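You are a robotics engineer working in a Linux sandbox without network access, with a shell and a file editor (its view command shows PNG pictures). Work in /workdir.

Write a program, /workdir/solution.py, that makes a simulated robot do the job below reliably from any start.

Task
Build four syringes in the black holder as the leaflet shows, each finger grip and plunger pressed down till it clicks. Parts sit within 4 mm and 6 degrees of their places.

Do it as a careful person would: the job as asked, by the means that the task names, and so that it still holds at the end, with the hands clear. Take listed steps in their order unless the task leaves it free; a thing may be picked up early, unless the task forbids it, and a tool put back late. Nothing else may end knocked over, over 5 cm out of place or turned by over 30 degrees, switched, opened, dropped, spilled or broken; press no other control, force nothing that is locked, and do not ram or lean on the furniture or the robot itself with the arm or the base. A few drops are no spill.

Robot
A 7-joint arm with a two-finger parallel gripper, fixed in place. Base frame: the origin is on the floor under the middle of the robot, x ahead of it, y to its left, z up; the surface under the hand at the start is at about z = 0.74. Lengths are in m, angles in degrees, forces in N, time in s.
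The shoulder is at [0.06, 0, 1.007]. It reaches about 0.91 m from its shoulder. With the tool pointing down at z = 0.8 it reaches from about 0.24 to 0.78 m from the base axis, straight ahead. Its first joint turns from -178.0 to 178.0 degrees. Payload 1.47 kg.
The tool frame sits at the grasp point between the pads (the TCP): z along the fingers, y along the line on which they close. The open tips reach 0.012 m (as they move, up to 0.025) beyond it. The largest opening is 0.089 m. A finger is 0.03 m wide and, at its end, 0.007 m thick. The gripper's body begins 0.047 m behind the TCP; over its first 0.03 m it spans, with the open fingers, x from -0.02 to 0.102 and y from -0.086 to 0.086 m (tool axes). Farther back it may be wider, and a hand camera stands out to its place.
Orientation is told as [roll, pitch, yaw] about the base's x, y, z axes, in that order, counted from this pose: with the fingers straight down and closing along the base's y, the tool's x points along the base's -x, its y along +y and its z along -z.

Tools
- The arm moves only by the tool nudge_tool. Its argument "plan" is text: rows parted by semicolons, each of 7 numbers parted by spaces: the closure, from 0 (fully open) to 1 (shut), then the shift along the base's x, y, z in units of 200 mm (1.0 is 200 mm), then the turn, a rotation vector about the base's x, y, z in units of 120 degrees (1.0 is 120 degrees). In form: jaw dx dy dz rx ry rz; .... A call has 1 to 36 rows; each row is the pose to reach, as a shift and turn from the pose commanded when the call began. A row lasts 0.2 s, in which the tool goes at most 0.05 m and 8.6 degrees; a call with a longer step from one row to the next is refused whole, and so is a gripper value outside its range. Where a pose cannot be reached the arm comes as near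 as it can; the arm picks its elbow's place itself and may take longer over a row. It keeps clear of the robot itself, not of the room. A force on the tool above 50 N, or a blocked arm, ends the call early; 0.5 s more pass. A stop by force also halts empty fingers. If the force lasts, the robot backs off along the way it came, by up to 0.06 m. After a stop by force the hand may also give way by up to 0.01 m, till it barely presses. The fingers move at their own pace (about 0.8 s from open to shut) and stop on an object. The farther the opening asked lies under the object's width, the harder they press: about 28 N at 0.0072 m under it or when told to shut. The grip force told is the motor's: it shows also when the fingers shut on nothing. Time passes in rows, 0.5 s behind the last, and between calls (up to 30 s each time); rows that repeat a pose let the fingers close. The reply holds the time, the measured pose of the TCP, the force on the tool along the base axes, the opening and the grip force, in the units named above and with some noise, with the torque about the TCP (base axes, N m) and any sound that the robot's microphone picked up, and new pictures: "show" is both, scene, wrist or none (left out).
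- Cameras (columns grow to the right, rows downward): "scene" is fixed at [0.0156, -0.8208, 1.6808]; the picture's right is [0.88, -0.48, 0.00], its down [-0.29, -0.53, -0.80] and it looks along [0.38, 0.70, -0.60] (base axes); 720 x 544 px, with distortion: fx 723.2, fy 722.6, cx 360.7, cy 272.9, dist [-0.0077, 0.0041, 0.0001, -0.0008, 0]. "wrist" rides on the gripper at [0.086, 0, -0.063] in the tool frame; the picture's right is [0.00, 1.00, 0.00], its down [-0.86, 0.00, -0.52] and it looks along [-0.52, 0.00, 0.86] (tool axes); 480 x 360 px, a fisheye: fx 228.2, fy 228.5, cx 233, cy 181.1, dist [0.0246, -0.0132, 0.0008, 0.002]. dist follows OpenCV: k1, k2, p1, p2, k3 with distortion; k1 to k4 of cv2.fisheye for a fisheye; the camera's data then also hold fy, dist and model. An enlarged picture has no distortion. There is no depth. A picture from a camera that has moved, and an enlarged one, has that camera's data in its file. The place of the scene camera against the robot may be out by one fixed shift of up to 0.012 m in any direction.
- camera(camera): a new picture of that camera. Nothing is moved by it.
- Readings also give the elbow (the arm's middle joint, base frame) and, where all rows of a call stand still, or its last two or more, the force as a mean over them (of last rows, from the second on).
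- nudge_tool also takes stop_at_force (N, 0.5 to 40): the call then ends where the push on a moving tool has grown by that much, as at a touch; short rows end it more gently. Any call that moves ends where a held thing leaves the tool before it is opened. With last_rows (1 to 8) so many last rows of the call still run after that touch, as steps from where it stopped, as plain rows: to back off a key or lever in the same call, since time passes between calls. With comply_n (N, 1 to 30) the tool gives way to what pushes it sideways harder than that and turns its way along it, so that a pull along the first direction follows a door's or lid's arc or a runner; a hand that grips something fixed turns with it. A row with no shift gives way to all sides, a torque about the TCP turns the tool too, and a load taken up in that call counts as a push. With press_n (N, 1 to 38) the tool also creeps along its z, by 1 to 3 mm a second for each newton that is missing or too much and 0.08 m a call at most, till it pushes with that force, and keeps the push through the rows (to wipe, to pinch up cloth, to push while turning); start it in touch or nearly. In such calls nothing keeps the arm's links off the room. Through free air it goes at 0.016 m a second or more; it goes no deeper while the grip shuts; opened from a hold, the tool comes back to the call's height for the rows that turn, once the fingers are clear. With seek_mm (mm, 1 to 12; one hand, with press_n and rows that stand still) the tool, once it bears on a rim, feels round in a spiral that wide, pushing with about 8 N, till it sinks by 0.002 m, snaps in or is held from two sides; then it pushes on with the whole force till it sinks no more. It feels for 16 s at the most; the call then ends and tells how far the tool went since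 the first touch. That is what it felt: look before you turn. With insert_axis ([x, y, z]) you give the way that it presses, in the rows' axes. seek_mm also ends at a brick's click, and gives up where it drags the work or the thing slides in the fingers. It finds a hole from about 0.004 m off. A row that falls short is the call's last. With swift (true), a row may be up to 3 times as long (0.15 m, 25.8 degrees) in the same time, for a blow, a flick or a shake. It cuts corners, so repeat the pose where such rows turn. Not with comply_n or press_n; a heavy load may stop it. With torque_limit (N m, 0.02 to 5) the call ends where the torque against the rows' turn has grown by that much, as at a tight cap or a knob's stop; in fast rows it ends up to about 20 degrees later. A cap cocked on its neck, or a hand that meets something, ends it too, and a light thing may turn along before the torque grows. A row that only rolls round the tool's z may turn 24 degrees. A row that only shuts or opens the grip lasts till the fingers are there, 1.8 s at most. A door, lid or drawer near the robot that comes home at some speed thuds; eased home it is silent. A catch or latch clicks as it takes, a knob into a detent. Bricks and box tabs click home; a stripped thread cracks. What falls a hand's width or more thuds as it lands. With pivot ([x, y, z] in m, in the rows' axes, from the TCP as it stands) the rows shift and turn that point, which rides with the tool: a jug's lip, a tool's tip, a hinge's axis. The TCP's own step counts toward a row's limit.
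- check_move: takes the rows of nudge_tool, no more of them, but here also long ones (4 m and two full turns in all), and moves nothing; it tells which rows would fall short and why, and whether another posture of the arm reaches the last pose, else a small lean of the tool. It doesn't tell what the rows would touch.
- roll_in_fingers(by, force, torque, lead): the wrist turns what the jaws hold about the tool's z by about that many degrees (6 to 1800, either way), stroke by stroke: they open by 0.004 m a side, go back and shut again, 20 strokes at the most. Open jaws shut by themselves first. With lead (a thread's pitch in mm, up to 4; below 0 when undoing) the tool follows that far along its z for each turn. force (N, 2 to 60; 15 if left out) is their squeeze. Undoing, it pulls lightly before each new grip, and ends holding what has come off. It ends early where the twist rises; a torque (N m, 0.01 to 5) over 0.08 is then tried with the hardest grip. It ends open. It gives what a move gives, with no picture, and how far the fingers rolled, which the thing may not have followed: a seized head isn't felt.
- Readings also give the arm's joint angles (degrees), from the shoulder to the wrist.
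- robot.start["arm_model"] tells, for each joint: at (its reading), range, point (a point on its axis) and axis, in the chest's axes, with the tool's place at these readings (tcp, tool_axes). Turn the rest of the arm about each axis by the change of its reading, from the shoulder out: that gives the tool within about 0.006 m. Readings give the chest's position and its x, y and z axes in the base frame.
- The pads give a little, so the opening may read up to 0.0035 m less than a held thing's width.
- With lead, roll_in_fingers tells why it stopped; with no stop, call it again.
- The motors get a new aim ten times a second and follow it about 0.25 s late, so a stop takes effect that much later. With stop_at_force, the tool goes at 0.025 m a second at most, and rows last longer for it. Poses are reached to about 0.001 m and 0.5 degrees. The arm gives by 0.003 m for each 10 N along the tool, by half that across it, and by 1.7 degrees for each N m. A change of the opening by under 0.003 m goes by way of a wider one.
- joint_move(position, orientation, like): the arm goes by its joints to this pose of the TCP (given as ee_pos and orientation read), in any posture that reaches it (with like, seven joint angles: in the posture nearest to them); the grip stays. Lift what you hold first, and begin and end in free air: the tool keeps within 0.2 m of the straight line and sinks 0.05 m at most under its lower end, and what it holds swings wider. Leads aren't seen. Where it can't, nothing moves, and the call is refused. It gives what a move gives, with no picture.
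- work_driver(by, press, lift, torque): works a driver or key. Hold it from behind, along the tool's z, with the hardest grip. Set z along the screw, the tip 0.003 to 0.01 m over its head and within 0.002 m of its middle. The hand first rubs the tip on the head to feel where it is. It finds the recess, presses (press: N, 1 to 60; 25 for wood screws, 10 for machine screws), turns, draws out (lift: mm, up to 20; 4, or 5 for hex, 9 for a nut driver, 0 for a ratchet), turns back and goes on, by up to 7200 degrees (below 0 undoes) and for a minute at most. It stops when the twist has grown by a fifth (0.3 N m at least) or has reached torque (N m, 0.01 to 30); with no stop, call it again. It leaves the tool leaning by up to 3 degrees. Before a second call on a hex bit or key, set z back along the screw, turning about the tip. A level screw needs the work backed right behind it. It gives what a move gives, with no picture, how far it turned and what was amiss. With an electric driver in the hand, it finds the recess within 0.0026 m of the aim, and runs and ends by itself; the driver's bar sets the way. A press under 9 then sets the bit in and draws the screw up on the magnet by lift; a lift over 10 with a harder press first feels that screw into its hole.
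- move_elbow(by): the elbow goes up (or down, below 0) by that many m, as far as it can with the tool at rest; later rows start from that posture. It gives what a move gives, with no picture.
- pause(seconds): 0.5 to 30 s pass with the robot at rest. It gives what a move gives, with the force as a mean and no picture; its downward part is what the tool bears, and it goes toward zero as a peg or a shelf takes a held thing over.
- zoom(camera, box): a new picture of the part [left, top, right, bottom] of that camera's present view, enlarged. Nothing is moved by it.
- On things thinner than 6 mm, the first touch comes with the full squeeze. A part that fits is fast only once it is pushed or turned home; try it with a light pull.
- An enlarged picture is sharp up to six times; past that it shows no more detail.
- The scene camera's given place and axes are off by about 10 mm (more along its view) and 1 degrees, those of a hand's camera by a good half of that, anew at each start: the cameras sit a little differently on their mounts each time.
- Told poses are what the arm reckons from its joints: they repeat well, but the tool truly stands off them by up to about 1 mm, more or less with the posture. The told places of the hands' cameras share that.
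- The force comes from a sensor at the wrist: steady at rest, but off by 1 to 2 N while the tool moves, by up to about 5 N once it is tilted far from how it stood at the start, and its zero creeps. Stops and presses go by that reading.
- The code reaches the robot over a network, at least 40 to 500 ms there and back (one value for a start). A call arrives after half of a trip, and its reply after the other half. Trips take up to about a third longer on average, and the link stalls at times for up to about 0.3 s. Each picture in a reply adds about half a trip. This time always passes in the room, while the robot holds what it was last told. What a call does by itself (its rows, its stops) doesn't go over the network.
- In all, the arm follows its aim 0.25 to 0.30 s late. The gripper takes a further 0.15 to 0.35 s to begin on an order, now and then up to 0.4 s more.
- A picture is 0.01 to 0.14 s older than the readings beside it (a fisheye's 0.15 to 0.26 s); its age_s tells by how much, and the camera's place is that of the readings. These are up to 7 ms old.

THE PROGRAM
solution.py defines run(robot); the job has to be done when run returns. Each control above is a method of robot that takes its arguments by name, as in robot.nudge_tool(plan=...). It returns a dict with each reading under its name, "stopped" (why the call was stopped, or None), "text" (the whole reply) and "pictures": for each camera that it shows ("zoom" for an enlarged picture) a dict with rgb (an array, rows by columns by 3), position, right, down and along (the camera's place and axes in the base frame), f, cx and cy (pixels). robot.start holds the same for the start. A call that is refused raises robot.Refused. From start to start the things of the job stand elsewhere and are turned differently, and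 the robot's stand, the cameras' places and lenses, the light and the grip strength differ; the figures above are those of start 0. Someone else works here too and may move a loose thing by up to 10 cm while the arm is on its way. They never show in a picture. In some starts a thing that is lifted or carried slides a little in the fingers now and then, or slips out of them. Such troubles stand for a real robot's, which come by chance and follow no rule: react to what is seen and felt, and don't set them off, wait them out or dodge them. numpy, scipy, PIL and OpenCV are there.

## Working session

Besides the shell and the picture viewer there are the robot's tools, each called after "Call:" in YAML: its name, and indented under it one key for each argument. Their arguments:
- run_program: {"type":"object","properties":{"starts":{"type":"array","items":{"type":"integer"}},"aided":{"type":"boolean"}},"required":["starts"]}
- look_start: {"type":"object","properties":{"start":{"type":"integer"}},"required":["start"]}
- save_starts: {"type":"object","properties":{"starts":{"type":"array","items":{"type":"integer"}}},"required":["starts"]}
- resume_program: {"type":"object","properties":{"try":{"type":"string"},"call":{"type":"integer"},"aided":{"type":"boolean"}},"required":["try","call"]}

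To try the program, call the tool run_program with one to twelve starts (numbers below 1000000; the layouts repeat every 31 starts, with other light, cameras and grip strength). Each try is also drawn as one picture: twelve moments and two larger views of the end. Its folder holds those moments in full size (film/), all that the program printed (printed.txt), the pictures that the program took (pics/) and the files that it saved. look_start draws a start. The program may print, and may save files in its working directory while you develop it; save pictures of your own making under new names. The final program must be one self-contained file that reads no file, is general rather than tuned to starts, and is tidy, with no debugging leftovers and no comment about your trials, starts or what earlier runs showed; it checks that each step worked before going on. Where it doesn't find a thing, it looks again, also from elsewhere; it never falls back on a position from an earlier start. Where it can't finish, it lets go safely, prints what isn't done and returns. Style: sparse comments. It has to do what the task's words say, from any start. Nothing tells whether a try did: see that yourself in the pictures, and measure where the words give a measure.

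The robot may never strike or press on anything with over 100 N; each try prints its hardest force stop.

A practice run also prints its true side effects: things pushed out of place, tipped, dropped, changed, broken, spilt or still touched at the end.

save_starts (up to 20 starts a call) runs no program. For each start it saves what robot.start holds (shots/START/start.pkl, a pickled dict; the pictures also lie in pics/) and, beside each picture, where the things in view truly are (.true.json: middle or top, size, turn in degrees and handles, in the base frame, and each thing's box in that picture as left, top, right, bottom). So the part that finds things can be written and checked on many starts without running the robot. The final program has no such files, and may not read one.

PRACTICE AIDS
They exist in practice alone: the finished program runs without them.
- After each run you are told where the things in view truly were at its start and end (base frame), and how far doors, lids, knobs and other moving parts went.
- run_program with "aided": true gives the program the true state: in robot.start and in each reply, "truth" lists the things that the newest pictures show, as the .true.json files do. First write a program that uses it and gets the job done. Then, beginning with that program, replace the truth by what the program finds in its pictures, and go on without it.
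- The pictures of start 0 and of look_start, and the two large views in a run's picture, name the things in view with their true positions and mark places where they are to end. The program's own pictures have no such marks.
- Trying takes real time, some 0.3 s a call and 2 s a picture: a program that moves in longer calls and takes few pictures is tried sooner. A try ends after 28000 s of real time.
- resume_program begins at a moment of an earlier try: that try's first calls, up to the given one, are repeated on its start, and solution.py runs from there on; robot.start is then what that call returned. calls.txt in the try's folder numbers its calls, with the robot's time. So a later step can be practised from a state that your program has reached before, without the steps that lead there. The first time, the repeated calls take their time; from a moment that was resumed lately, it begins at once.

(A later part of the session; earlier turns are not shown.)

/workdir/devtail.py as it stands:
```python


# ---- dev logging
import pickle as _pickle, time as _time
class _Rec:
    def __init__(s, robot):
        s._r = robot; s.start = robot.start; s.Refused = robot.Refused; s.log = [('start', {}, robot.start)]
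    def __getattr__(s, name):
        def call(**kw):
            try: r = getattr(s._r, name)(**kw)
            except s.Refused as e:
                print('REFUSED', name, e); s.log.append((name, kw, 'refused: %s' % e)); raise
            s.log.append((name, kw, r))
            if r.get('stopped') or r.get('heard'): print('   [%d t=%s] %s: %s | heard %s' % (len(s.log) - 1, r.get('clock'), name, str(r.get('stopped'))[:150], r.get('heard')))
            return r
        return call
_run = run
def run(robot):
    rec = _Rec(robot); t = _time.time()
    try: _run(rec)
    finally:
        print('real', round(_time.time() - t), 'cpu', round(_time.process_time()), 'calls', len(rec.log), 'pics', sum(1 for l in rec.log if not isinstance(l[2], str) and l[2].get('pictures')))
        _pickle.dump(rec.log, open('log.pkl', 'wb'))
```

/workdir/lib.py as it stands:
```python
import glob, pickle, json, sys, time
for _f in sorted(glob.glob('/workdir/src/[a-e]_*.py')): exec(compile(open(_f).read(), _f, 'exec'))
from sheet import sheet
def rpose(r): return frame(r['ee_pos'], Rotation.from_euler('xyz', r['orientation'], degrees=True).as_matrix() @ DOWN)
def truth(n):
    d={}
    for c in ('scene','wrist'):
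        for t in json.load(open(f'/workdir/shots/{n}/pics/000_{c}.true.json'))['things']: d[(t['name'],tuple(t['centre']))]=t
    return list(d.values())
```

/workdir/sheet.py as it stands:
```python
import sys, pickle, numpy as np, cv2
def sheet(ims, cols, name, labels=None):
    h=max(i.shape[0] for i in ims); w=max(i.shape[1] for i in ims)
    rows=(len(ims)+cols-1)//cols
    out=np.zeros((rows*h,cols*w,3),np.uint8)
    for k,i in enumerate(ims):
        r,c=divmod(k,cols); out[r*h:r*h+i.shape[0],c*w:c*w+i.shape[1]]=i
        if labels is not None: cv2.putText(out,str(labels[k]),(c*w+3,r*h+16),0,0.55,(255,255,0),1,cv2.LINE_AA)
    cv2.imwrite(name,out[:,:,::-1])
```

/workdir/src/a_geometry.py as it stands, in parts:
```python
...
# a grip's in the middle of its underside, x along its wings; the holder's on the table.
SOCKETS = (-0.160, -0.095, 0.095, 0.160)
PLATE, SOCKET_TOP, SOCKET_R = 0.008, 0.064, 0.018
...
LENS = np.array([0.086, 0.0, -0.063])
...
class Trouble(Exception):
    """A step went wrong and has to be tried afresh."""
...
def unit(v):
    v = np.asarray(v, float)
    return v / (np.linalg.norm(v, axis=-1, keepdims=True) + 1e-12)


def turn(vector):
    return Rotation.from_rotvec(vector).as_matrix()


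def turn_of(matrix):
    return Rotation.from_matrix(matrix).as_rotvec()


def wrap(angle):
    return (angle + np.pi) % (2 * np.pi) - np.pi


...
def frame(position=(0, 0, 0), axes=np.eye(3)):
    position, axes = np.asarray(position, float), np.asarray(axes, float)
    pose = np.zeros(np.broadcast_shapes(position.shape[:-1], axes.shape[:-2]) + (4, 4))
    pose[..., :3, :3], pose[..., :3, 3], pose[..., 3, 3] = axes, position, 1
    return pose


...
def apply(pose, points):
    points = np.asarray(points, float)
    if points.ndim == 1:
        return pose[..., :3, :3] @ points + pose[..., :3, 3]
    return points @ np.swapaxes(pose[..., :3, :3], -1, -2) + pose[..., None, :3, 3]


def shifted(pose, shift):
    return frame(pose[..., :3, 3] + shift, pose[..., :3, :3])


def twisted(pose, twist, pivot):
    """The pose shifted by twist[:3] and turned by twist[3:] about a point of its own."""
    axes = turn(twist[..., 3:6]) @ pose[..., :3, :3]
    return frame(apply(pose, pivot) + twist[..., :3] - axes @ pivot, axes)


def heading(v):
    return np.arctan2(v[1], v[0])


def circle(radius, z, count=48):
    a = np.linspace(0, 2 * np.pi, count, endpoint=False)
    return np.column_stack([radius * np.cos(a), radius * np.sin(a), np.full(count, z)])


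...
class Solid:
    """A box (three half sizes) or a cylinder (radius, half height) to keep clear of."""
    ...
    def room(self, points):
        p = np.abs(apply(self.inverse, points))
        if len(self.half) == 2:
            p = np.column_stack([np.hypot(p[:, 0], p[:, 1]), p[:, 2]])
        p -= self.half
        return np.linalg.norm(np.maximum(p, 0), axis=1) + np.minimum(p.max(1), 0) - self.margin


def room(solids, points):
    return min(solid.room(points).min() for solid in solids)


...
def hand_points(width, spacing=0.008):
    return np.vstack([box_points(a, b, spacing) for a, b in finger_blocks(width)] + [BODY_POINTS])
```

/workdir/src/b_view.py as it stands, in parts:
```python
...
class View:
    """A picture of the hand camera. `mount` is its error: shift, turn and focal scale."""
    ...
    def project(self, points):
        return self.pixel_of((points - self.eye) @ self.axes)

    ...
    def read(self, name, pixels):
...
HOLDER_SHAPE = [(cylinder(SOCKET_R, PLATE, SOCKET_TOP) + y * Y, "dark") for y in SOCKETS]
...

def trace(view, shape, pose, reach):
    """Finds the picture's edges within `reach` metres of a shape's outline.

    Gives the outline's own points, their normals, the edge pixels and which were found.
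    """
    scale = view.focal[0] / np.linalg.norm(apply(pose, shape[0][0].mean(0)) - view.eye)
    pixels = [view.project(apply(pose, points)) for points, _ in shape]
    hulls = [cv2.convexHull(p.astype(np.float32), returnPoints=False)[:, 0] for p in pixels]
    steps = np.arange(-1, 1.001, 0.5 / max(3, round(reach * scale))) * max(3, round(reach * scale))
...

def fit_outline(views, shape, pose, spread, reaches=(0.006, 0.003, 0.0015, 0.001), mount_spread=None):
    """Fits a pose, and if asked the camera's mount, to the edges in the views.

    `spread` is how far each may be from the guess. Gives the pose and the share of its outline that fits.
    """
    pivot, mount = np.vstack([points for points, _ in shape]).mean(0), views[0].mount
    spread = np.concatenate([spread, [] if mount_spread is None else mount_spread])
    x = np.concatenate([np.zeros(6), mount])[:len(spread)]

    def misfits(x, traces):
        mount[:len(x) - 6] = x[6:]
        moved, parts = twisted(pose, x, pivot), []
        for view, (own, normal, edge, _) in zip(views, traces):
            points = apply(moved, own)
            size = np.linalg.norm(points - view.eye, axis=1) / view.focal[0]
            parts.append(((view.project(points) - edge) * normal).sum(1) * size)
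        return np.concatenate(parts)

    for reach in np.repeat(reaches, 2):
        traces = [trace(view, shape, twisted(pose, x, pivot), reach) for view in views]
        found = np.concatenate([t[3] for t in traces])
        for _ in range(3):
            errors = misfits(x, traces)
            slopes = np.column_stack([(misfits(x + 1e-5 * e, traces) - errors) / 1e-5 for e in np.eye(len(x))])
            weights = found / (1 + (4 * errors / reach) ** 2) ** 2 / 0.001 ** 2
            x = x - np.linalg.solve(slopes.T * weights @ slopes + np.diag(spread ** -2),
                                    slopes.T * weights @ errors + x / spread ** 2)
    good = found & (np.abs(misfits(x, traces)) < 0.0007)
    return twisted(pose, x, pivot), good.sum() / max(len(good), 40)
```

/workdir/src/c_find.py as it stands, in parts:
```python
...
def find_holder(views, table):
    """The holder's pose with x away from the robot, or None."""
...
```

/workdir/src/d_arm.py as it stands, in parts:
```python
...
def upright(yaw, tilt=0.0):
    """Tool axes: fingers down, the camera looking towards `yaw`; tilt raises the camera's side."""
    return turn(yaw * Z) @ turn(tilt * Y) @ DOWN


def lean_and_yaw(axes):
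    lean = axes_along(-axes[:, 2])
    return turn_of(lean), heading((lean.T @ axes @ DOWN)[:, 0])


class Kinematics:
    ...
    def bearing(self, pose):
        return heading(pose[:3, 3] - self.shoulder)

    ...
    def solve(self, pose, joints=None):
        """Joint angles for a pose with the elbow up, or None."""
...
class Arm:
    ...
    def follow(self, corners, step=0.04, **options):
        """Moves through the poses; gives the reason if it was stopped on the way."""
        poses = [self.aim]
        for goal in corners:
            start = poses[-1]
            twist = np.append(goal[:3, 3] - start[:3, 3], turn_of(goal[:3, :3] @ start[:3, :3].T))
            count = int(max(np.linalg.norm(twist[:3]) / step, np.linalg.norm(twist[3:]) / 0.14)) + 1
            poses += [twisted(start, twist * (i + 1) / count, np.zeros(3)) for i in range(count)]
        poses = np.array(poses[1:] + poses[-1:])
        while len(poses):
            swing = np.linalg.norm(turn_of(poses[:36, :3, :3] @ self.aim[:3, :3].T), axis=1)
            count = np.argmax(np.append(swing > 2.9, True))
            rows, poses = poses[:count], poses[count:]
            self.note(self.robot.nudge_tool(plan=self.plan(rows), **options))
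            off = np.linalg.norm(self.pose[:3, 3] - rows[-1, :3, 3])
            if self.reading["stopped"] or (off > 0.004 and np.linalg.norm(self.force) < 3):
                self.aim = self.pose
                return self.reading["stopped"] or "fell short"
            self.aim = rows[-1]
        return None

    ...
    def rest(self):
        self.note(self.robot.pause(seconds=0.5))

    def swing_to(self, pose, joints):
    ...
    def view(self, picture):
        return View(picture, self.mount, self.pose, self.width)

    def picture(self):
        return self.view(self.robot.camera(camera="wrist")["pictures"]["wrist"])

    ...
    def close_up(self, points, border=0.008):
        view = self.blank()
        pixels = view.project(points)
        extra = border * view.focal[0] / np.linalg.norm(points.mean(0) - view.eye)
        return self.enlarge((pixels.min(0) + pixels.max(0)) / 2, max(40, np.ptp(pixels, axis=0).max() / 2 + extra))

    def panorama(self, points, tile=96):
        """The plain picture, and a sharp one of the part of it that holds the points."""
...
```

View /workdir/v/a.png

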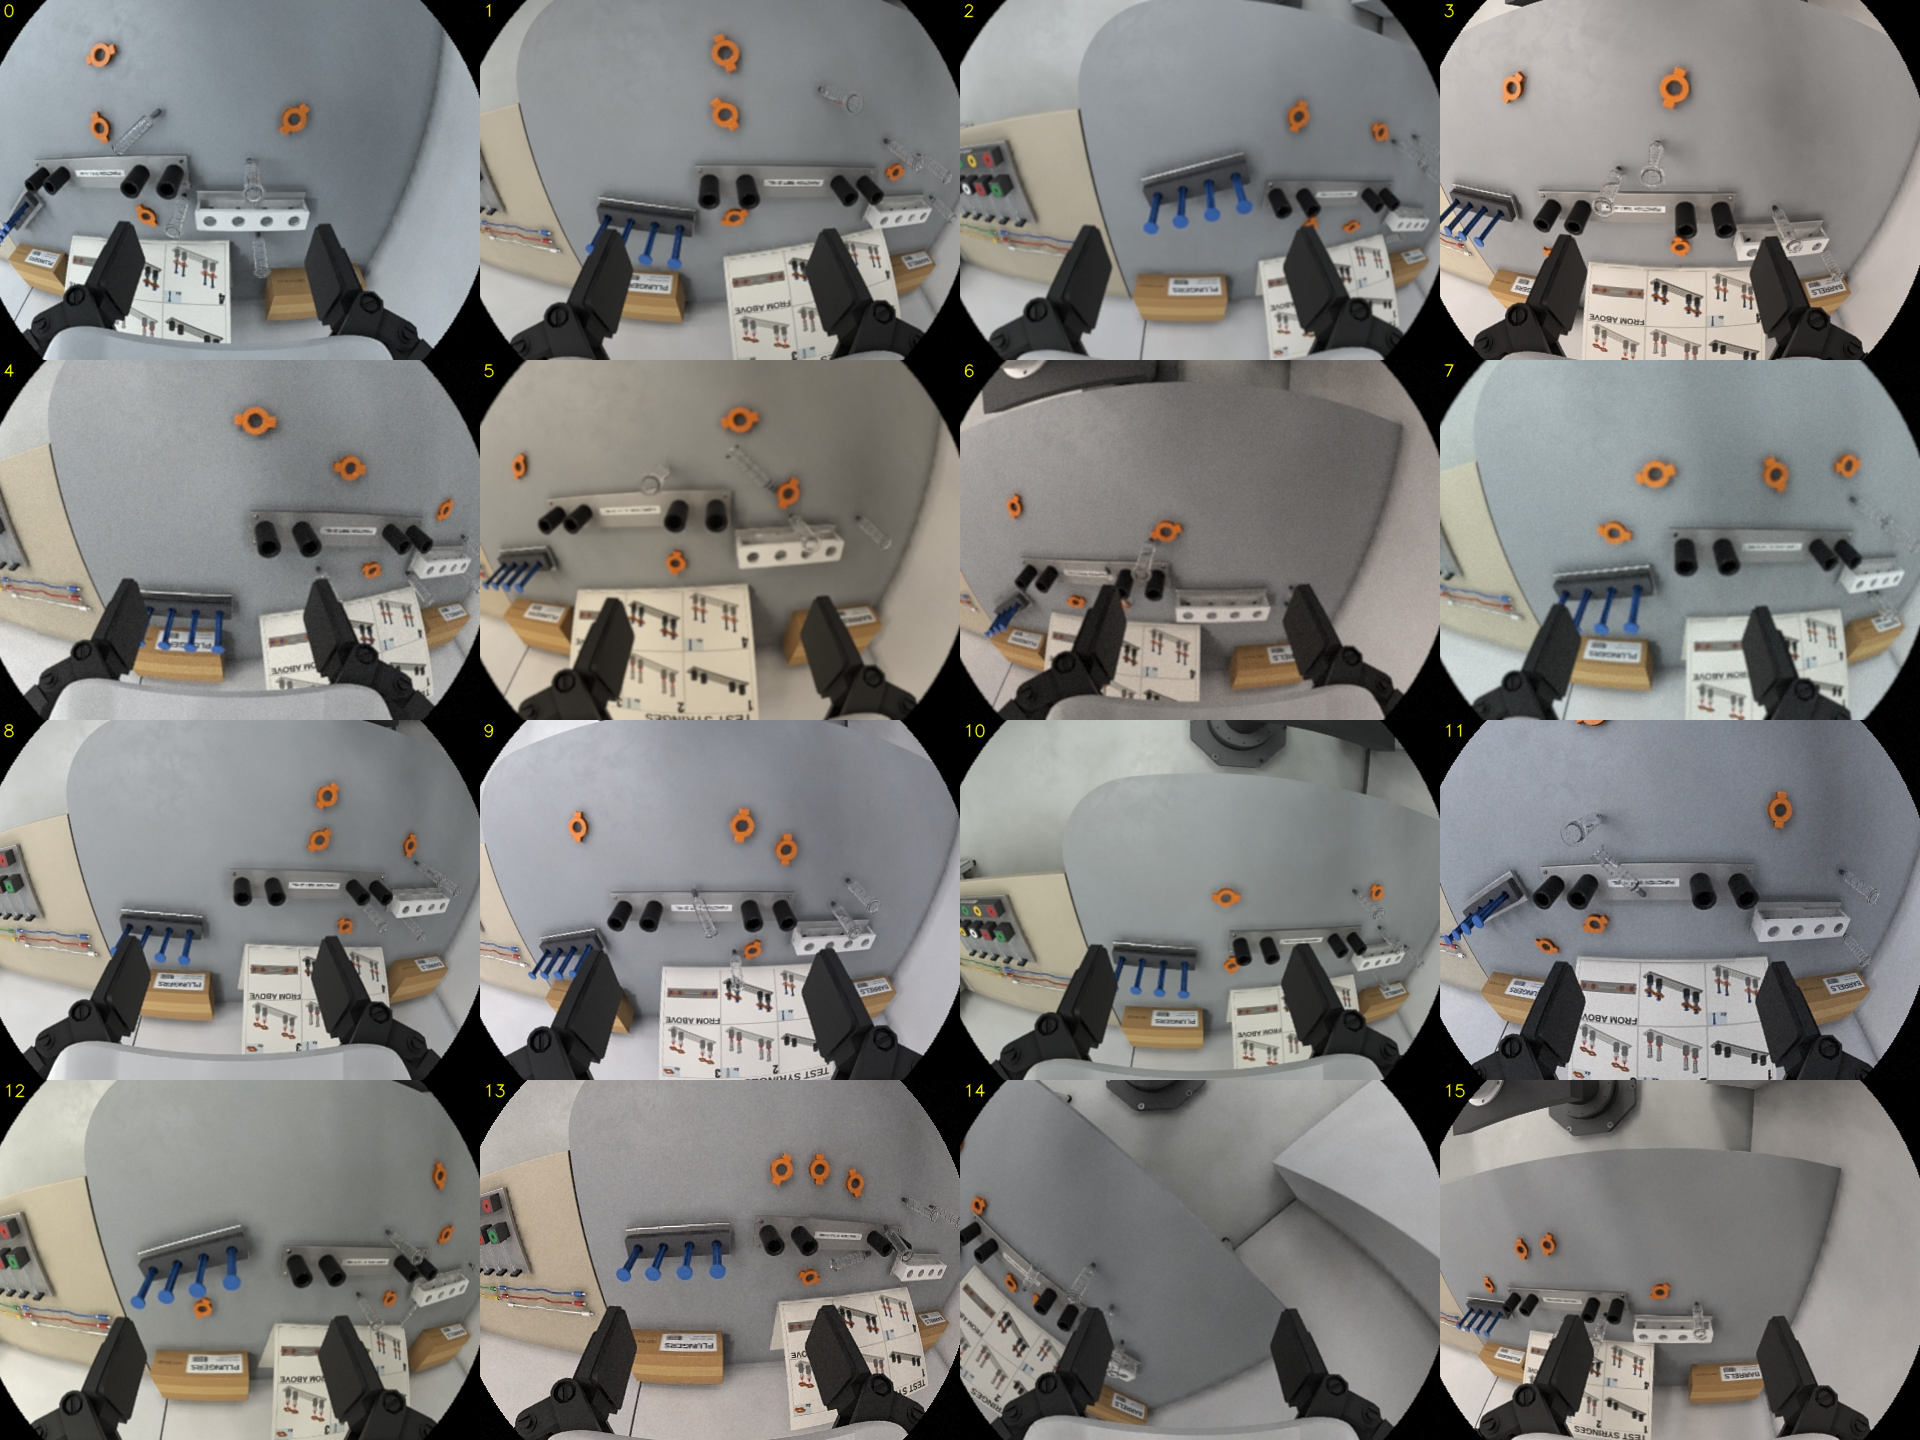

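```bash
cd /workdir && cat > src/e_move.py <<'EOF'


# ---------------------------------------------------------------- getting about

def viewpoint(target, azimuth, slant, height, tilt=0.0):
    """The tool pose from which the camera sees a target `height` below it, `slant` off the vertical."""
    axes = upright(azimuth, tilt)
    eye = target + height * (Z - np.tan(slant) * turn(azimuth * Z) @ X)
    return frame(eye - axes @ LENS, axes)


def between(corners, spacing):
    """Poses along straight moves from corner to corner."""
    poses = [corners[0]]
    for start, goal in zip(corners, corners[1:]):
        twist = np.append(goal[:3, 3] - start[:3, 3], turn_of(goal[:3, :3] @ start[:3, :3].T))
        count = int(max(np.linalg.norm(twist[:3]) / spacing, np.linalg.norm(twist[3:]) / 0.14)) + 1
        poses += [twisted(start, twist * (i + 1) / count, np.zeros(3)) for i in range(count)]
    return np.array(poses)


class Mover(Arm):
    """Moves the hand up out of the parts, across above them and down again."""

    def __init__(self, robot):
        super().__init__(robot)
        self.table = TABLE
        self.tall = []
        self.load = np.zeros((0, 3))

    def body(self):
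        return np.vstack([hand_points(self.width, 0.016), self.load])

    def raised(self, pose, body, extra=0.0):
        return shifted(pose, max(0, self.table + CEILING + extra - apply(pose, body)[:, 2].min()) * Z)

    def drawn_in(self, pose, pull):
        out = (pose[:3, 3] - self.kinematics.shoulder) * (1, 1, 0)
        return shifted(pose, -unit(out) * np.clip(np.linalg.norm(out) - 0.33, 0, pull))

    def clear(self, poses, body):
        return not self.tall or room(self.tall, apply(poses, body).reshape(-1, 3)) > 0

    def possible(self, pose, body):
        return self.clear(pose, body) and self.kinematics.solve(pose) is not None

    def way_up(self, pose, body):
        """Corners that lead from a pose to above the parts, or None."""
        top = self.raised(pose, body)
        first = shifted(pose, min(0.02, top[2, 3] - pose[2, 3]) * Z)
        for pull in (0, 0.02, 0.04, 0.07, 0.11):
            if self.possible(self.drawn_in(top, pull), body):
                return [pose, first, self.drawn_in(top, pull)]
        return None

    def crossing(self, ends, rolls, body):
        """Poses between two ends that keep the last joint off its limit."""
        shoulder, states = self.kinematics.shoulder, []
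        for pose, near in zip(ends, rolls):
            states.append([np.linalg.norm((pose[:3, 3] - shoulder)[:2]), self.kinematics.bearing(pose), pose[2, 3],
                           near + wrap(self.kinematics.roll(pose) - near), *lean_and_yaw(pose[:3, :3])[0]])
        change = np.abs(np.diff(states, axis=0)[0])
        count = int(max(np.linalg.norm(change[:3] * (1, 0.7, 1)) / 0.04, (change[1] + change[3:].sum()) / 0.13)) + 2
        return [self.raised(frame((shoulder[0] + r * np.cos(bearing), shoulder[1] + r * np.sin(bearing), z),
                                  turn(lean) @ upright(bearing - roll - np.pi)), body)
                for r, bearing, z, roll, *lean in np.linspace(*states, count)]

    def travel(self, goal):
        body = self.body()
        up = self.way_up(self.aim, body) or [self.aim, self.raised(self.aim, body)]
        down = self.way_up(goal, body)
        if down is None:
            raise Trouble("no way there")
        joints = self.kinematics.solve(down[-1])
        for pull, extra in ((0, 0), (0.04, 0.02), (0.1, 0.04), (0.2, 0.08), (0.3, 0.14)):
            ends = [self.drawn_in(self.raised(way[-1], body, extra), pull) for way in (up, down)]
            across = self.crossing(ends, (self.joints[6], joints[6]), body)
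            if all(self.possible(pose, body) for pose in across[1:-1:2]):
                break
        stopped = self.follow(up[1:] + across + down[-1:])
        if stopped or np.abs(self.joints[[2, 4]] - joints[[2, 4]]).max() > 0.9:
            if stopped and np.linalg.norm(self.force) > 8 or not self.swing_to(down[-1], joints) and stopped:
                raise Trouble(f"stopped on the way: {stopped}")
        if down[-1][2, 3] > goal[2, 3] + 1e-4 or np.abs(down[-1] - goal).max() > 1e-4:
            stopped = self.follow(down[-2::-1], step=0.02)
            if stopped:
                raise Trouble(f"stopped on the way down: {stopped}")
EOF
python3 - <<'EOF'
import re
p='/workdir/src/a_geometry.py'; s=open(p).read()
s=s.replace("SOCKETS = (-0.160","TABLE, CEILING = 0.74, 0.16\nSOCKETS = (-0.160")
open(p,'w').write(s)
p='/workdir/src/d_arm.py'; s=open(p).read()
old=s[s.index("        poses = [self.aim]\n"):s.index("        while len(poses):")]
s=s.replace(old,"        poses = between([self.aim, *corners, corners[-1]], step)[1:]\n")
open(p,'w').write(s)
EOF
cat > collect.py <<'EOF'


def run(robot):
    arm = Mover(robot)
    data = dict(start=robot.start, cal=[], survey=[], close=[])
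    def pack(v): return dict(picture=v.picture, tool=v.tool, width=v.width)
    truth = {}
    def note_truth():
        for l in robot.log:
            if isinstance(l[2], dict):
                for t in l[2].get('truth', []): truth[(t['name'], tuple(np.round(t['centre'], 2)))] = t
    holder = find_holder([arm.view(arm.lens)], arm.table)
    print('holder', holder[:3, 3].round(4), np.degrees(heading(holder[:3, 0])))
    arm.tall = [Solid(holder, (0.34, 0, 0.14), (0.17, 0.32, 0.14), 0.0)]
    plan = [(-135, 1, 35, 0.22, 0), (-90, 1, 45, 0.2, -20), (-45, 1, 10, 0.22, 15), (0, 1, 15, 0.22, 0), (45, -1, 25, 0.3, 0), (90, -1, 5, 0.24, 25), (135, -1, 35, 0.22, 0)]
    sign = 1 if arm.joints[6] < 0 else -1
    views = []
    try:
        for roll, side, slant, height, tilt in plan:
            target = apply(holder, (0, sign * side * 0.1275, 0.04))
            az = heading(target - arm.kinematics.shoulder) - sign * np.radians(roll) - np.pi
            pose = arm.raised(viewpoint(target, az, np.radians(slant), height, np.radians(tilt)), arm.body())
            if not arm.possible(pose, arm.body()):
                print('skip', roll); continue
            arm.travel(pose); arm.rest()
            print('cal', roll, np.degrees(arm.joints).round(), (arm.pose - pose)[:3, 3].round(4))
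            pts = apply(holder, np.vstack([HOLDER_SHAPE[k][0] for k in ((2, 3) if sign * side > 0 else (0, 1))]))
            views.append(arm.close_up(pts, 0.02)); data['cal'].append(pack(views[-1]))
        data['holder0'] = holder
        holder, q = fit_outline(views, HOLDER_SHAPE, holder, np.array([0.02, 0.02, 0.002, 0.002, 0.002, 0.05]), (0.012, 0.006, 0.003, 0.0015, 0.001), [0.006] * 3 + [0.01] * 3 + [0.01])
        print('holder', holder[:3, 3].round(4), np.degrees(heading(holder[:3, 0])), q, (arm.mount * 1000).round(2))
        data['holder'] = holder; data['mount'] = arm.mount.copy()
        yaw = heading(holder[:3, 0])
        region = apply(holder, [(x, y, z) for x in np.arange(-0.2, 0.26, 0.03) for y in np.arange(-0.2, 0.54, 0.03) for z in (0, 0.1)])
        stations = [((-0.15, -0.05), -70, False), ((-0.08, 0.42), -75, True), ((-0.08, -0.08), 75, True), ((-0.22, 0.2), 65, False)]
        if arm.joints[6] > 0: stations = stations[::-1]
        for (x, y), az, sharp in stations:
            pose = viewpoint(apply(holder, (x, y, 0)), yaw + np.radians(az), 0, 0.42)
            if not arm.possible(pose, arm.body()):
                print('skip station', x, y); continue
            arm.travel(pose); arm.rest()
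            print('station', x, y, np.degrees(arm.joints).round())
            if sharp:
                whole, fine = arm.panorama(region, 120)
                fine.picture['rgb'] = fine.picture['rgb'].round().astype(np.uint8)
                data['survey'].append((pack(whole), pack(fine)))
            else:
                data['survey'].append((pack(arm.picture()), None))
        note_truth()
        things = list(truth.values()); data['truth'] = things
        todo = [t for t in things if t['name'] == 'glass barrel'] + [t for t in things if t['name'] == 'finger grip'][:2] + [t for t in things if t['name'] == 'plunger'][:1]
        for t in todo:
            target = np.array(t['centre']); n = 0
            rolls = (-150, -85, 85, 150, 0, -120, 120) if arm.joints[6] < 0 else (150, 85, -85, -150, 0, 120, -120)
            for roll in rolls:
                az = heading(target - arm.kinematics.shoulder) - np.radians(roll) - np.pi
                pose = arm.raised(viewpoint(target, az, np.radians(38), 0.2), arm.body())
                if not arm.possible(pose, arm.body()): continue
                arm.travel(pose); arm.rest()
                pts = target + np.vstack([np.eye(3), -np.eye(3)]) * (0.06 if t['name'] != 'finger grip' else 0.03)
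                data['close'].append((t, pack(arm.close_up(pts))))
                n += 1
                if n == (3 if t['name'] == 'glass barrel' else 2): break
            print(t['name'], t['centre'], n, np.degrees(arm.joints).round())
    finally:
        _pickle.dump(data, open('data.pkl', 'wb'))
EOF
cat src/*.py collect.py devtail.py > solution.py && python3 -c "import solution"
```

```text
(no output)
```

Call:
run_program:
  starts: [2,13]
  aided: true

```text
start 2: the program ran to its end; ended at 152 s after 91 calls; force stops 0; side effects: none; picture: runs/006_start2/film.png
truly, at the start (base frame, m): glass barrel middle [0.495, 0.184, 0.793], turned 118.0 degrees; glass barrel middle [0.553, 0.356, 0.793], turned -177.0 degrees; glass barrel middle [0.475, 0.264, 0.793], turned -18.0 degrees; glass barrel middle [0.791, 0.34, 0.775], turned -95.0 degrees; finger grip middle [0.748, 0.157, 0.745], turned -90.0 degrees; plunger middle [0.582, -0.198, 0.807], turned -73.0 degrees; finger grip middle [0.479, 0.129, 0.745], turned 70.0 degrees; plunger middle [0.596, -0.246, 0.807], turned -53.0 degrees; finger grip middle [0.469, -0.087, 0.745], turned 169.0 degrees; plunger middle [0.61, -0.294, 0.807], turned -33.0 degrees; finger grip middle [0.735, 0.014, 0.745], turned -2.0 degrees; plunger middle [0.625, -0.342, 0.807], turned -13.0 degrees; plunger stand middle [0.603, -0.27, 0.755], turned 17.0 degrees
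truly, at the end (base frame, m): glass barrel middle [0.495, 0.184, 0.793], turned 118.0 degrees; glass barrel middle [0.553, 0.356, 0.793], turned -177.0 degrees; glass barrel middle [0.475, 0.264, 0.793], turned -18.0 degrees; glass barrel middle [0.791, 0.34, 0.775], turned -95.0 degrees; finger grip middle [0.748, 0.157, 0.745], turned -90.0 degrees; plunger middle [0.582, -0.198, 0.807], turned -73.0 degrees; finger grip middle [0.479, 0.129, 0.745], turned 70.0 degrees; plunger middle [0.596, -0.246, 0.807], turned -53.0 degrees; finger grip middle [0.469, -0.087, 0.745], turned 169.0 degrees; plunger middle [0.61, -0.294, 0.807], turned -33.0 degrees; finger grip middle [0.735, 0.014, 0.745], turned -2.0 degrees; plunger middle [0.625, -0.342, 0.807], turned -13.0 degrees; plunger stand middle [0.603, -0.27, 0.755], turned 17.0 degrees; blue plug middle [0.799, -0.549, 0.747], turned 0.0 degrees; red plug middle [0.833, -0.561, 0.747], turned 0.0 degrees
holder [0.64   0.0725 0.74  ] 4.582040307498336
cal -135 [-18.  16.   9. 101.  -3.  63. 132.] [ 0.0001  0.     -0.0002]
cal -90 [-33.  32.  16.  79.  11.  76.  73.] [-0.      0.0001 -0.    ]
cal -45 [-18.  17.  20. 108. -23.  48.  65.] [0.0001 0.     0.0004]
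cal 0 [-28.  22.  27.  96. -11.  65.   7.] [ 0.      0.0006 -0.0001]
cal 45 [  2.  42.  40.  55. -25.  90. -31.] [-0.0002 -0.0006 -0.    ]
cal 90 [   4.   32.    5.   82.   23.   73. -109.] [-0.0003  0.0002 -0.0001]
cal 135 [  16.   18.    9.   99.   -3.   63. -128.] [ 0.0002 -0.0003 -0.0001]
holder [0.6382 0.0611 0.7407] -0.8886884307077074 0.4439461883408072 [ 3.57  3.43  4.52 -2.06 -9.79  6.52  3.43]
station -0.15 -0.05 [  -2.   -3.   -6.   99.   -0.   84. -117.]
skip station -0.08 0.42
station -0.08 -0.08 [ 10.  10.  -4.  84.   0.  87. 113.]
station -0.22 0.2 [ 32.  10.  10.  84.  -2.  86. 158.]
glass barrel [0.495, 0.184, 0.793] 3 [ 20.   5.  12. 118.  -1.  57. -76.]
glass barrel [0.553, 0.356, 0.793] 3 [ 45.  32. -22.  81.  12.  69.  71.]
glass barrel [0.475, 0.264, 0.793] 3 [ 50.   8. -10. 113.   2.  58. -78.]
glass barrel [0.791, 0.34, 0.775] 0 [ 50.   8. -10. 113.   2.  58. -78.]
finger grip [0.748, 0.157, 0.745] 2 [ 11.  38.  -1.  73.   1.  69. 146.]
finger grip [0.479, 0.129, 0.745] 2 [ 14.   0.  -6. 126.   0.  54.  76.]
plunger [0.582, -0.198, 0.807] 2 [-13.  21. -18.  95.   7.  66.  73.]
real 172 cpu 5 calls 92 pics 35

start 13: the program ran to its end; ended at 192 s after 112 calls; force stops 0; side effects: none; picture: runs/006_start13/film.png
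truly, at the start (base frame, m): glass barrel middle [0.442, 0.389, 0.793], turned -174.0 degrees; glass barrel middle [0.439, 0.273, 0.793], turned 175.0 degrees; glass barrel middle [0.517, 0.224, 0.801], turned 118.0 degrees; glass barrel middle [0.593, 0.158, 0.753], turned 23.0 degrees; finger grip middle [0.406, 0.035, 0.745], turned -174.0 degrees; plunger middle [0.551, -0.152, 0.807], turned -87.0 degrees; finger grip middle [0.413, -0.039, 0.745], turned 161.0 degrees; plunger middle [0.554, -0.202, 0.807], turned -67.0 degrees; finger grip middle [0.423, 0.119, 0.745], turned 28.0 degrees; plunger middle [0.556, -0.252, 0.807], turned -47.0 degrees; finger grip middle [0.644, 0.061, 0.745], turned 69.0 degrees; plunger middle [0.559, -0.302, 0.807], turned -27.0 degrees; plunger stand middle [0.555, -0.227, 0.755], turned 3.0 degrees
truly, at the end (base frame, m): glass barrel middle [0.442, 0.389, 0.793], turned -174.0 degrees; glass barrel middle [0.439, 0.273, 0.793], turned 175.0 degrees; glass barrel middle [0.517, 0.224, 0.801], turned 118.0 degrees; glass barrel middle [0.593, 0.158, 0.753], turned 23.0 degrees; finger grip middle [0.406, 0.035, 0.745], turned -174.0 degrees; plunger middle [0.551, -0.152, 0.807], turned -87.0 degrees; finger grip middle [0.413, -0.039, 0.745], turned 161.0 degrees; plunger middle [0.554, -0.202, 0.807], turned -67.0 degrees; finger grip middle [0.423, 0.119, 0.745], turned 28.0 degrees; plunger middle [0.556, -0.252, 0.807], turned -47.0 degrees; finger grip middle [0.644, 0.061, 0.745], turned 69.0 degrees; plunger middle [0.559, -0.302, 0.807], turned -27.0 degrees; plunger stand middle [0.555, -0.227, 0.755], turned 3.0 degrees; blue plug middle [0.699, -0.499, 0.747], turned 0.0 degrees; plunger case middle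 [0.888, -0.257, 0.782], turned -89.0 degrees; red plug middle [0.733, -0.511, 0.747], turned 0.0 degrees
holder [0.537  0.1254 0.74  ] 3.8992094292895314
cal -135 [-34.  -4.  27. 126.   2.  58. 127.] [-0.0004  0.0002  0.0007]
cal -90 [-40.  11.  22. 108.  16.  69.  65.] [-0.0001  0.0001  0.0005]
cal -45 [-28.  -4.  34. 132. -14.  43.  61.] [0.0001 0.0002 0.0004]
cal 0 [-28.  -0.  28. 122.   0.  58.  -0.] [ 0.0002 -0.      0.    ]
cal 45 [ -4.  25.  47.  84. -18.  79. -30.] [-0.0002 -0.0003  0.0002]
cal 90 [  13.   18.    3.  102.   26.   67. -114.] [ 0.0001 -0.     -0.0004]
cal 135 [  24.    5.   11.  116.   -1.   59. -128.] [ 0.     -0.0003 -0.0001]
holder [0.5369 0.1166 0.7398] -0.09739605854883704 0.30255255255255253 [3.23 5.36 5.28 0.28 2.8  0.12 3.5 ]
station -0.15 -0.05 [   5.  -23.   -6.  118.   -2.   85. -110.]
station -0.08 0.42 [ 40.  37.  16.  44. -10. 100. -54.]
station -0.08 -0.08 [ 22.  -8.  -6. 105.  -1.  84. 122.]
station -0.22 0.2 [ 39.   3.  15.  92.  -1.  85. 169.]
glass barrel [0.442, 0.389, 0.793] 3 [ 22.  22.  36. 100. -14.  63. -68.]
glass barrel [0.439, 0.273, 0.793] 3 [  5.   4.  23. 119.  -2.  57.  78.]
glass barrel [0.517, 0.224, 0.801] 3 [-10.  16.  48. 108. -13.  62. -68.]
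glass barrel [0.593, 0.158, 0.753] 3 [ 32.  23. -26.  99.  11.  61.  70.]
finger grip [0.406, 0.035, 0.745] 2 [ 41. -24. -44. 144. -21.  56.  91.]
finger grip [0.413, -0.039, 0.745] 2 [ 34. -24. -49. 142. -22.  57.  92.]
plunger [0.551, -0.152, 0.807] 2 [ 17.  16. -46. 106.  13.  63.  68.]
real 220 cpu 8 calls 113 pics 48
```

```bash
cd /workdir && ls runs runs/006_start2 && cat > dev5.py <<'EOF'
from lib import *
def load(path):
    d=pickle.load(open(path,'rb')); m=np.zeros(7)
    V=lambda p: View(p['picture'],m,p['tool'],p['width'])
    d['m']=m; d['V']=V
    return d
def draw(view,shape,pose,reach=0.002,img=None):
    im=np.ascontiguousarray(view.rgb.astype(np.uint8)) if img is None else img
    own,normal,edge,found=trace(view,shape,pose,reach)
    for p in view.project(apply(pose,own)): cv2.circle(im,tuple(np.round(p).astype(int)),1,(0,255,0),-1)
    for p,f in zip(edge,found):
        if f: cv2.circle(im,tuple(np.round(p).astype(int)),1,(255,0,0),-1)
    return im
if __name__=='__main__':
    ims=[]
    for n in (2,13):
        d=load(f'runs/006_start{n}/data.pkl'); d['m'][:]=d['mount']
        for p in d['cal']: ims.append(draw(d['V'](p),HOLDER_SHAPE,d['holder']))
        ims.append(ims[-1]*0)
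    sheet(ims,4,'v/a.png')
EOF
python3 dev5.py
```

```text
runs:
001_start0
003_start0
004_start0
005_start0
006_start13
006_start2

runs/006_start2:
calls.txt
data.pkl
film
film.png
log.pkl
pics
printed.txt
solution.py
```

View /workdir/v/a.png

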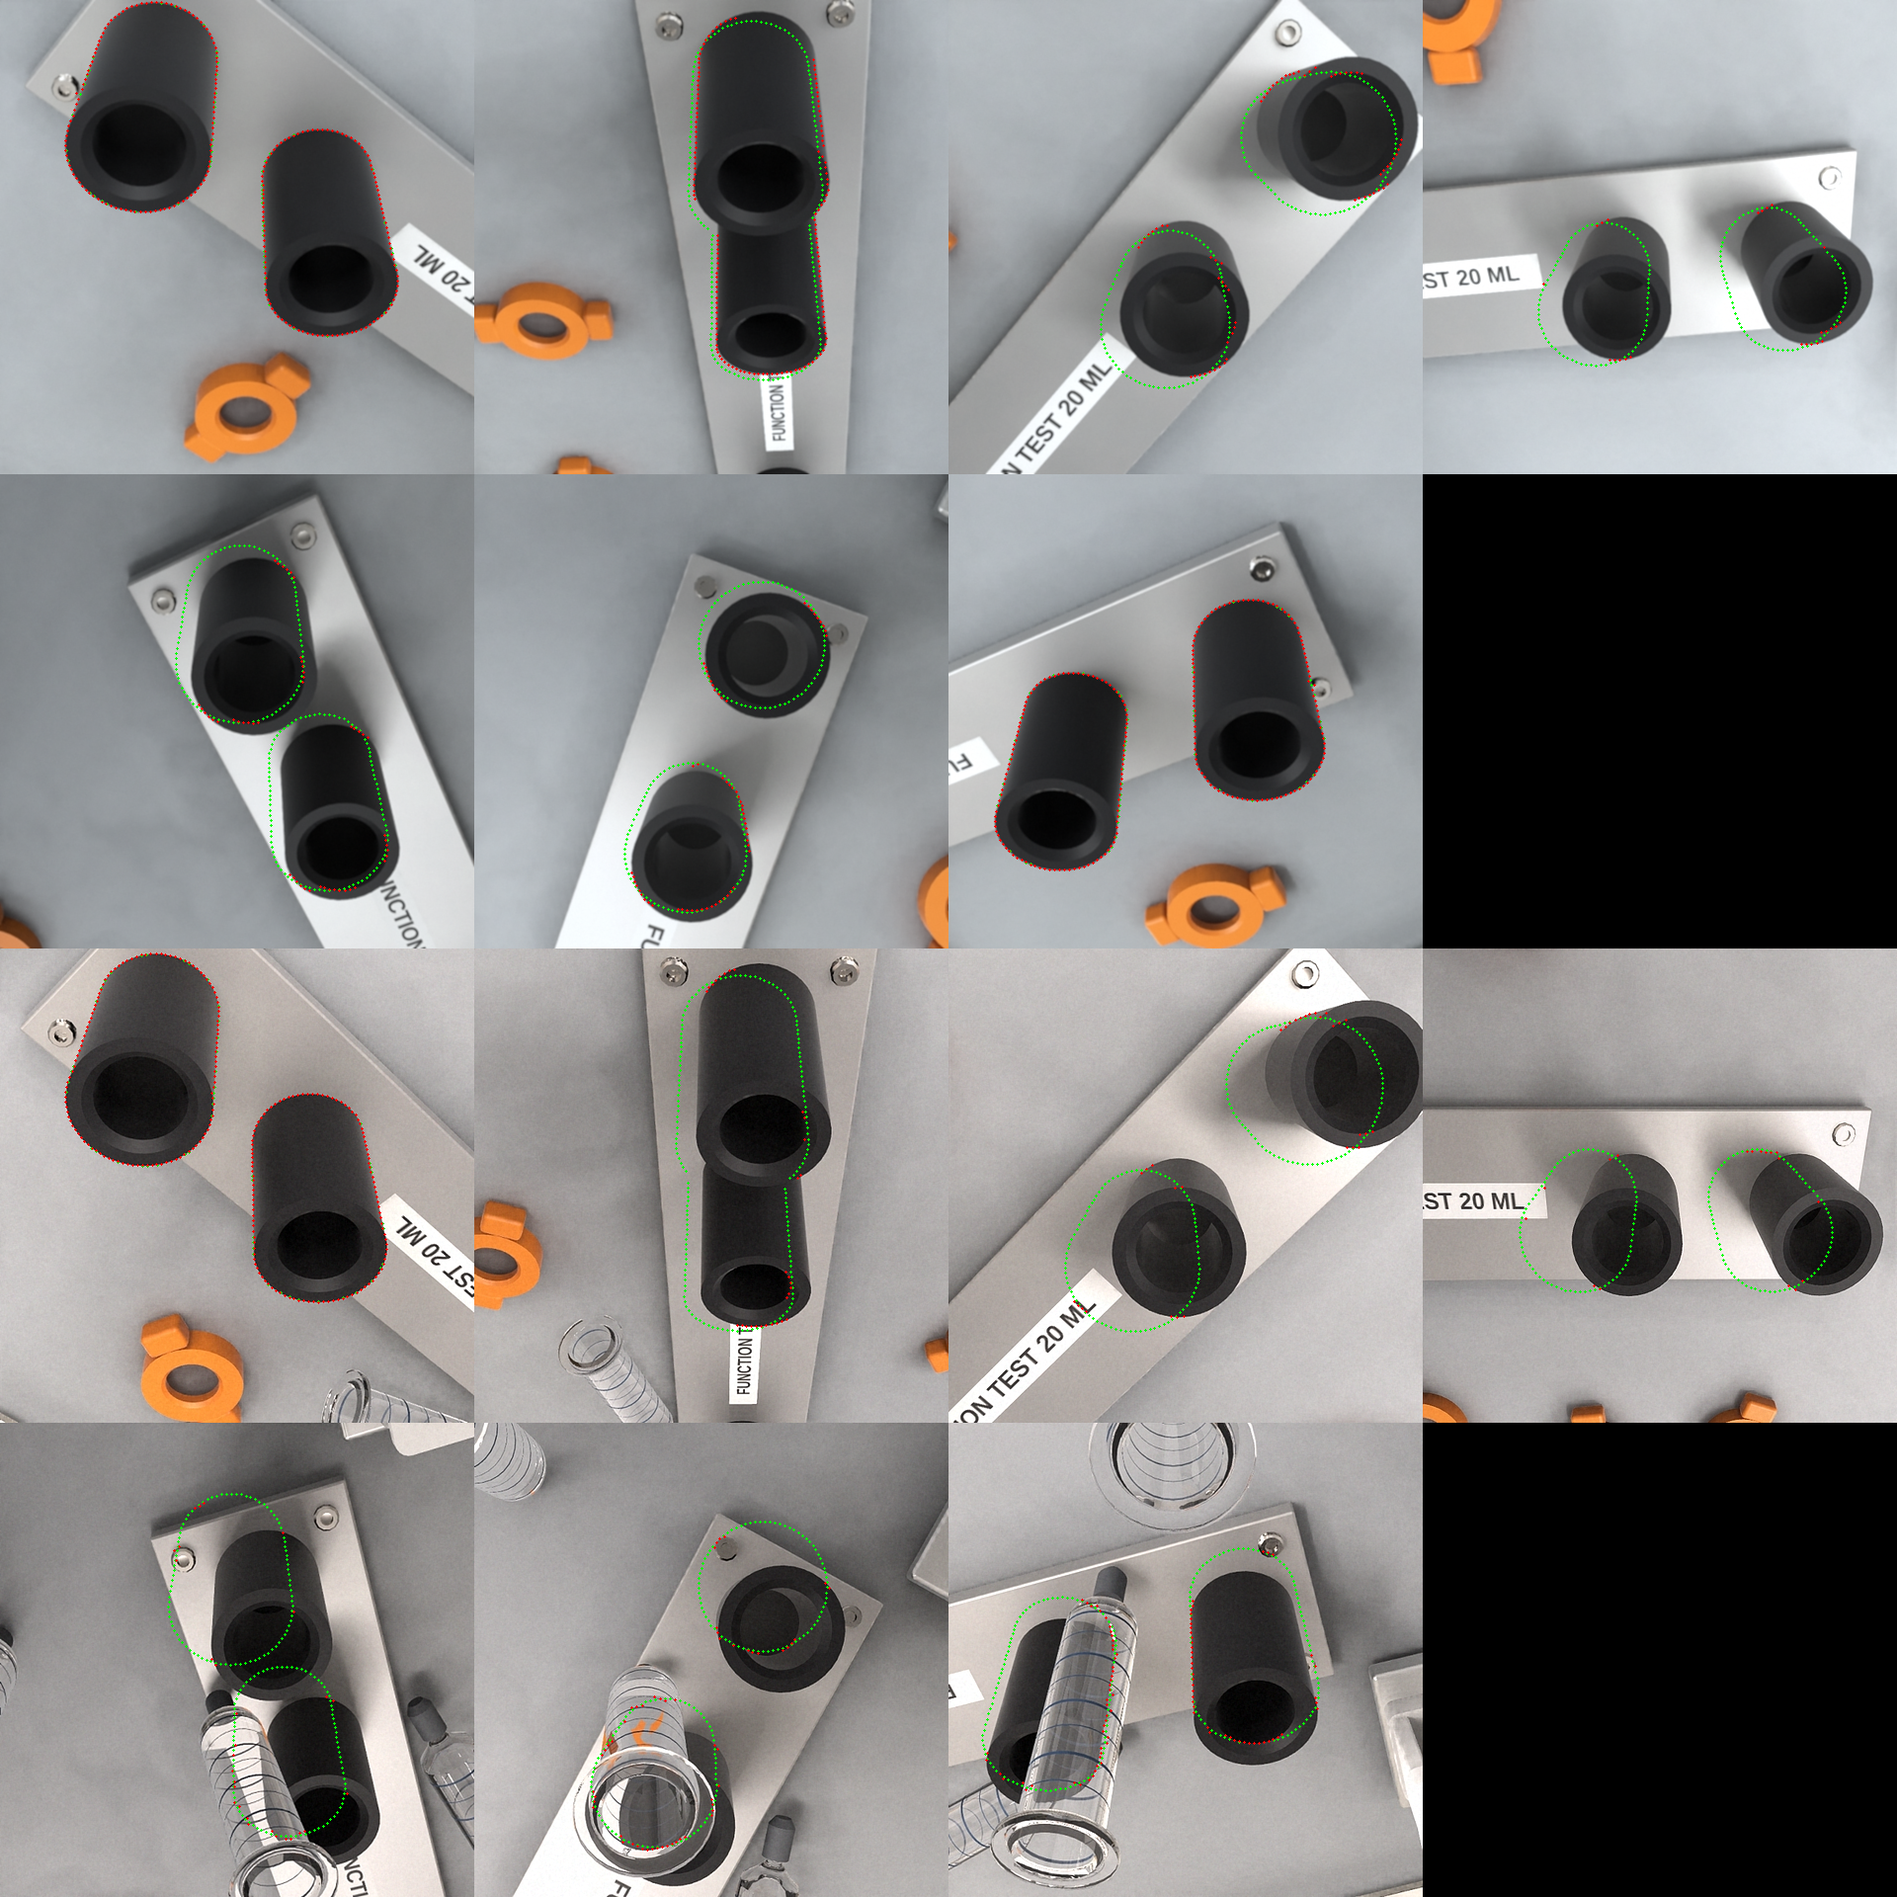

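```bash
cd /workdir && python3 - <<'EOF'
p='/workdir/src/b_view.py'; s=open(p).read()
old=s[s.index("def trace(view"):s.index("def fit_outline")]
new='''def outline(view, shape, pose):
    """Points of a shape on its outline in a view, their normals in the picture and their signals."""
    pixels = [view.project(apply(pose, points)).astype(np.float32) for points, _ in shape]
    hulls = [cv2.convexHull(p, returnPoints=False)[:, 0] for p in pixels]
    parts = []
    for k, ((points, signal), hull) in enumerate(zip(shape, hulls)):
        loop = np.append(hull, hull[0])
        along = np.append(0, np.cumsum(np.linalg.norm(np.diff(pixels[k][loop], axis=0), axis=1)))
        at = np.interp(np.linspace(0, along[-1], int(np.clip(along[-1] / 5, 12, 120)), endpoint=False),
                       along, np.arange(len(loop)))
        first, share = at.astype(int), (at % 1)[:, None]
        own = points[loop[first]] * (1 - share) + points[loop[first + 1]] * share
        normal = unit(pixels[k][loop[first + 1]] - pixels[k][loop[first]]) @ [[0, -1], [1, 0]]
        middle = view.project(apply(pose, own))
        free = view.read("open", middle - 3 * normal) > 0.99
        for other in set(range(len(shape))) - {k}:
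            free &= np.array([cv2.pointPolygonTest(pixels[other][hulls[other]], tuple(p), True) < -3 for p in middle])
        parts.append((own[free], normal[free], np.full(free.sum(), signal)))
    return [np.concatenate(column) for column in zip(*parts)]


def trace(view, shape, pose, reach):
    """Finds the picture's edges within `reach` metres of a shape's outline.

    Gives the outline's own points, their normals, the edge pixels and which were found.
    """
    own, normal, signals = outline(view, shape, pose)
    if not len(own):
        return own, normal, normal, np.zeros(0, bool)
    middle = view.project(apply(pose, own))
    scale = view.focal[0] / np.linalg.norm(apply(pose, own.mean(0)) - view.eye)

    def read(pixels):
        values = np.zeros(pixels.shape[:2])
        for signal in set(signals):
            values[signals == signal] = view.read(signal, pixels[signals == signal])
        return np.where(view.read("open", pixels) > 0.99, values, np.nan)

    if reach > 0.004:
        ticks = np.arange(-reach, reach, 0.001) * scale
        shifts = np.stack(np.meshgrid(ticks, ticks), -1).reshape(-1, 2)
        inner, outer = (read((middle + side * 0.0015 * scale * normal)[:, None] + shifts) for side in (-1, 1))
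        middle, reach = middle + shifts[np.nansum(np.clip(inner - outer, -0.4, 0.4), 0).argmax()], 0.003
    steps = np.arange(-max(3, round(reach * scale)), max(3, round(reach * scale)) + 0.1, 0.5)
    values = read(middle[:, None] + steps[:, None] * normal[:, None])
    fall = np.nan_to_num(values[:, :-4] - values[:, 4:])
    best = (fall * (1 - 0.3 * np.abs(steps[2:-2]) / steps[-1]))[:, 1:-1].argmax(1) + 1
    a, b, c = (fall[np.arange(len(best)), best + d] for d in (-1, 0, 1))
    offset = steps[best + 2] + 0.25 * np.clip((c - a) / np.maximum(2 * b - a - c, 1e-6), -1, 1)
    return own, normal, middle + offset[:, None] * normal, b > 0.07


'''
s=s.replace(old,new)
s=s.replace("reaches=(0.006, 0.003, 0.0015, 0.001)","reaches=(0.008, 0.003, 0.003, 0.0015, 0.001, 0.001)").replace("for reach in np.repeat(reaches, 2):","for reach in reaches:")
open(p,'w').write(s)
EOF
cat > dev6.py <<'EOF'
from dev5 import *
def cal(d,verbose=True):
    views=[d['V'](p) for p in d['cal']]; d['m'][:]=0
    t=time.time()
    h,q=fit_outline(views,HOLDER_SHAPE,d['holder0'],np.array([0.03, 0.03, 0.002, 0.002, 0.002, 0.1]), (0.03,0.012,0.003,0.003,0.0015,0.001,0.001), [0.006] * 3 + [0.01] * 3 + [0.01])
    if verbose:
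        print(h[:3,3].round(4),np.degrees(turn_of(h[:3,:3])).round(2),q,(d['m']*1000).round(2),time.time()-t)
        for v in views:
            own,n,e,f=trace(v,HOLDER_SHAPE,h,0.001); P=apply(h,own); sz=np.linalg.norm(P-v.eye,axis=1)/v.focal[0]
            r=((v.project(P)-e)*n).sum(1)*sz*1000
            A=np.column_stack([n,np.ones(len(n))])[f]; c=np.linalg.lstsq(A,r[f],rcond=None)[0]
            print('   ',f.mean().round(2),np.abs(r[f]).mean().round(3),c.round(2))
    d['holder']=h
    return views,h
if __name__=='__main__':
    ims=[]
    for n in (2,13):
        d=load(f'runs/006_start{n}/data.pkl'); views,h=cal(d)
        ims+=[draw(v,HOLDER_SHAPE,h)[::2,::2] for v in views]
    sheet(ims,7,'v/a.png')
EOF
python3 dev6.py
```

```text
[0.6387 0.0577 0.7403] [-0.04  0.   -0.01] 0.9866369710467706 [-2.72  2.74  5.64 -3.5  -1.27 -5.56 -0.68] 1.074005126953125
    1.0 0.088 [-0.01 -0.09  0.05]
    1.0 0.12 [0.07 0.11 0.06]
    0.94 0.146 [-0.19 -0.02  0.05]
    1.0 0.118 [ 0.07 -0.05  0.08]
    0.97 0.184 [-0.13  0.07  0.15]
    1.0 0.099 [-0.02  0.04  0.08]
    1.0 0.083 [0.05 0.01 0.02]
[0.5391 0.1081 0.7401] [ 0.   -0.02  0.04] 0.9273827534039334 [-5.15  2.5   4.17  2.47  4.54 -1.69 -0.73] 0.9902694225311279
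    1.0 0.076 [ 0.09 -0.03  0.03]
    1.0 0.057 [-0.02  0.    0.03]
    0.92 0.14 [-0.21 -0.01 -0.01]
    1.0 0.082 [0.06 0.01 0.05]
    0.84 0.117 [-0.01 -0.02  0.03]
    0.85 0.119 [ 0.02 -0.04  0.05]
    0.88 0.131 [-0.1   0.01 -0.01]
```

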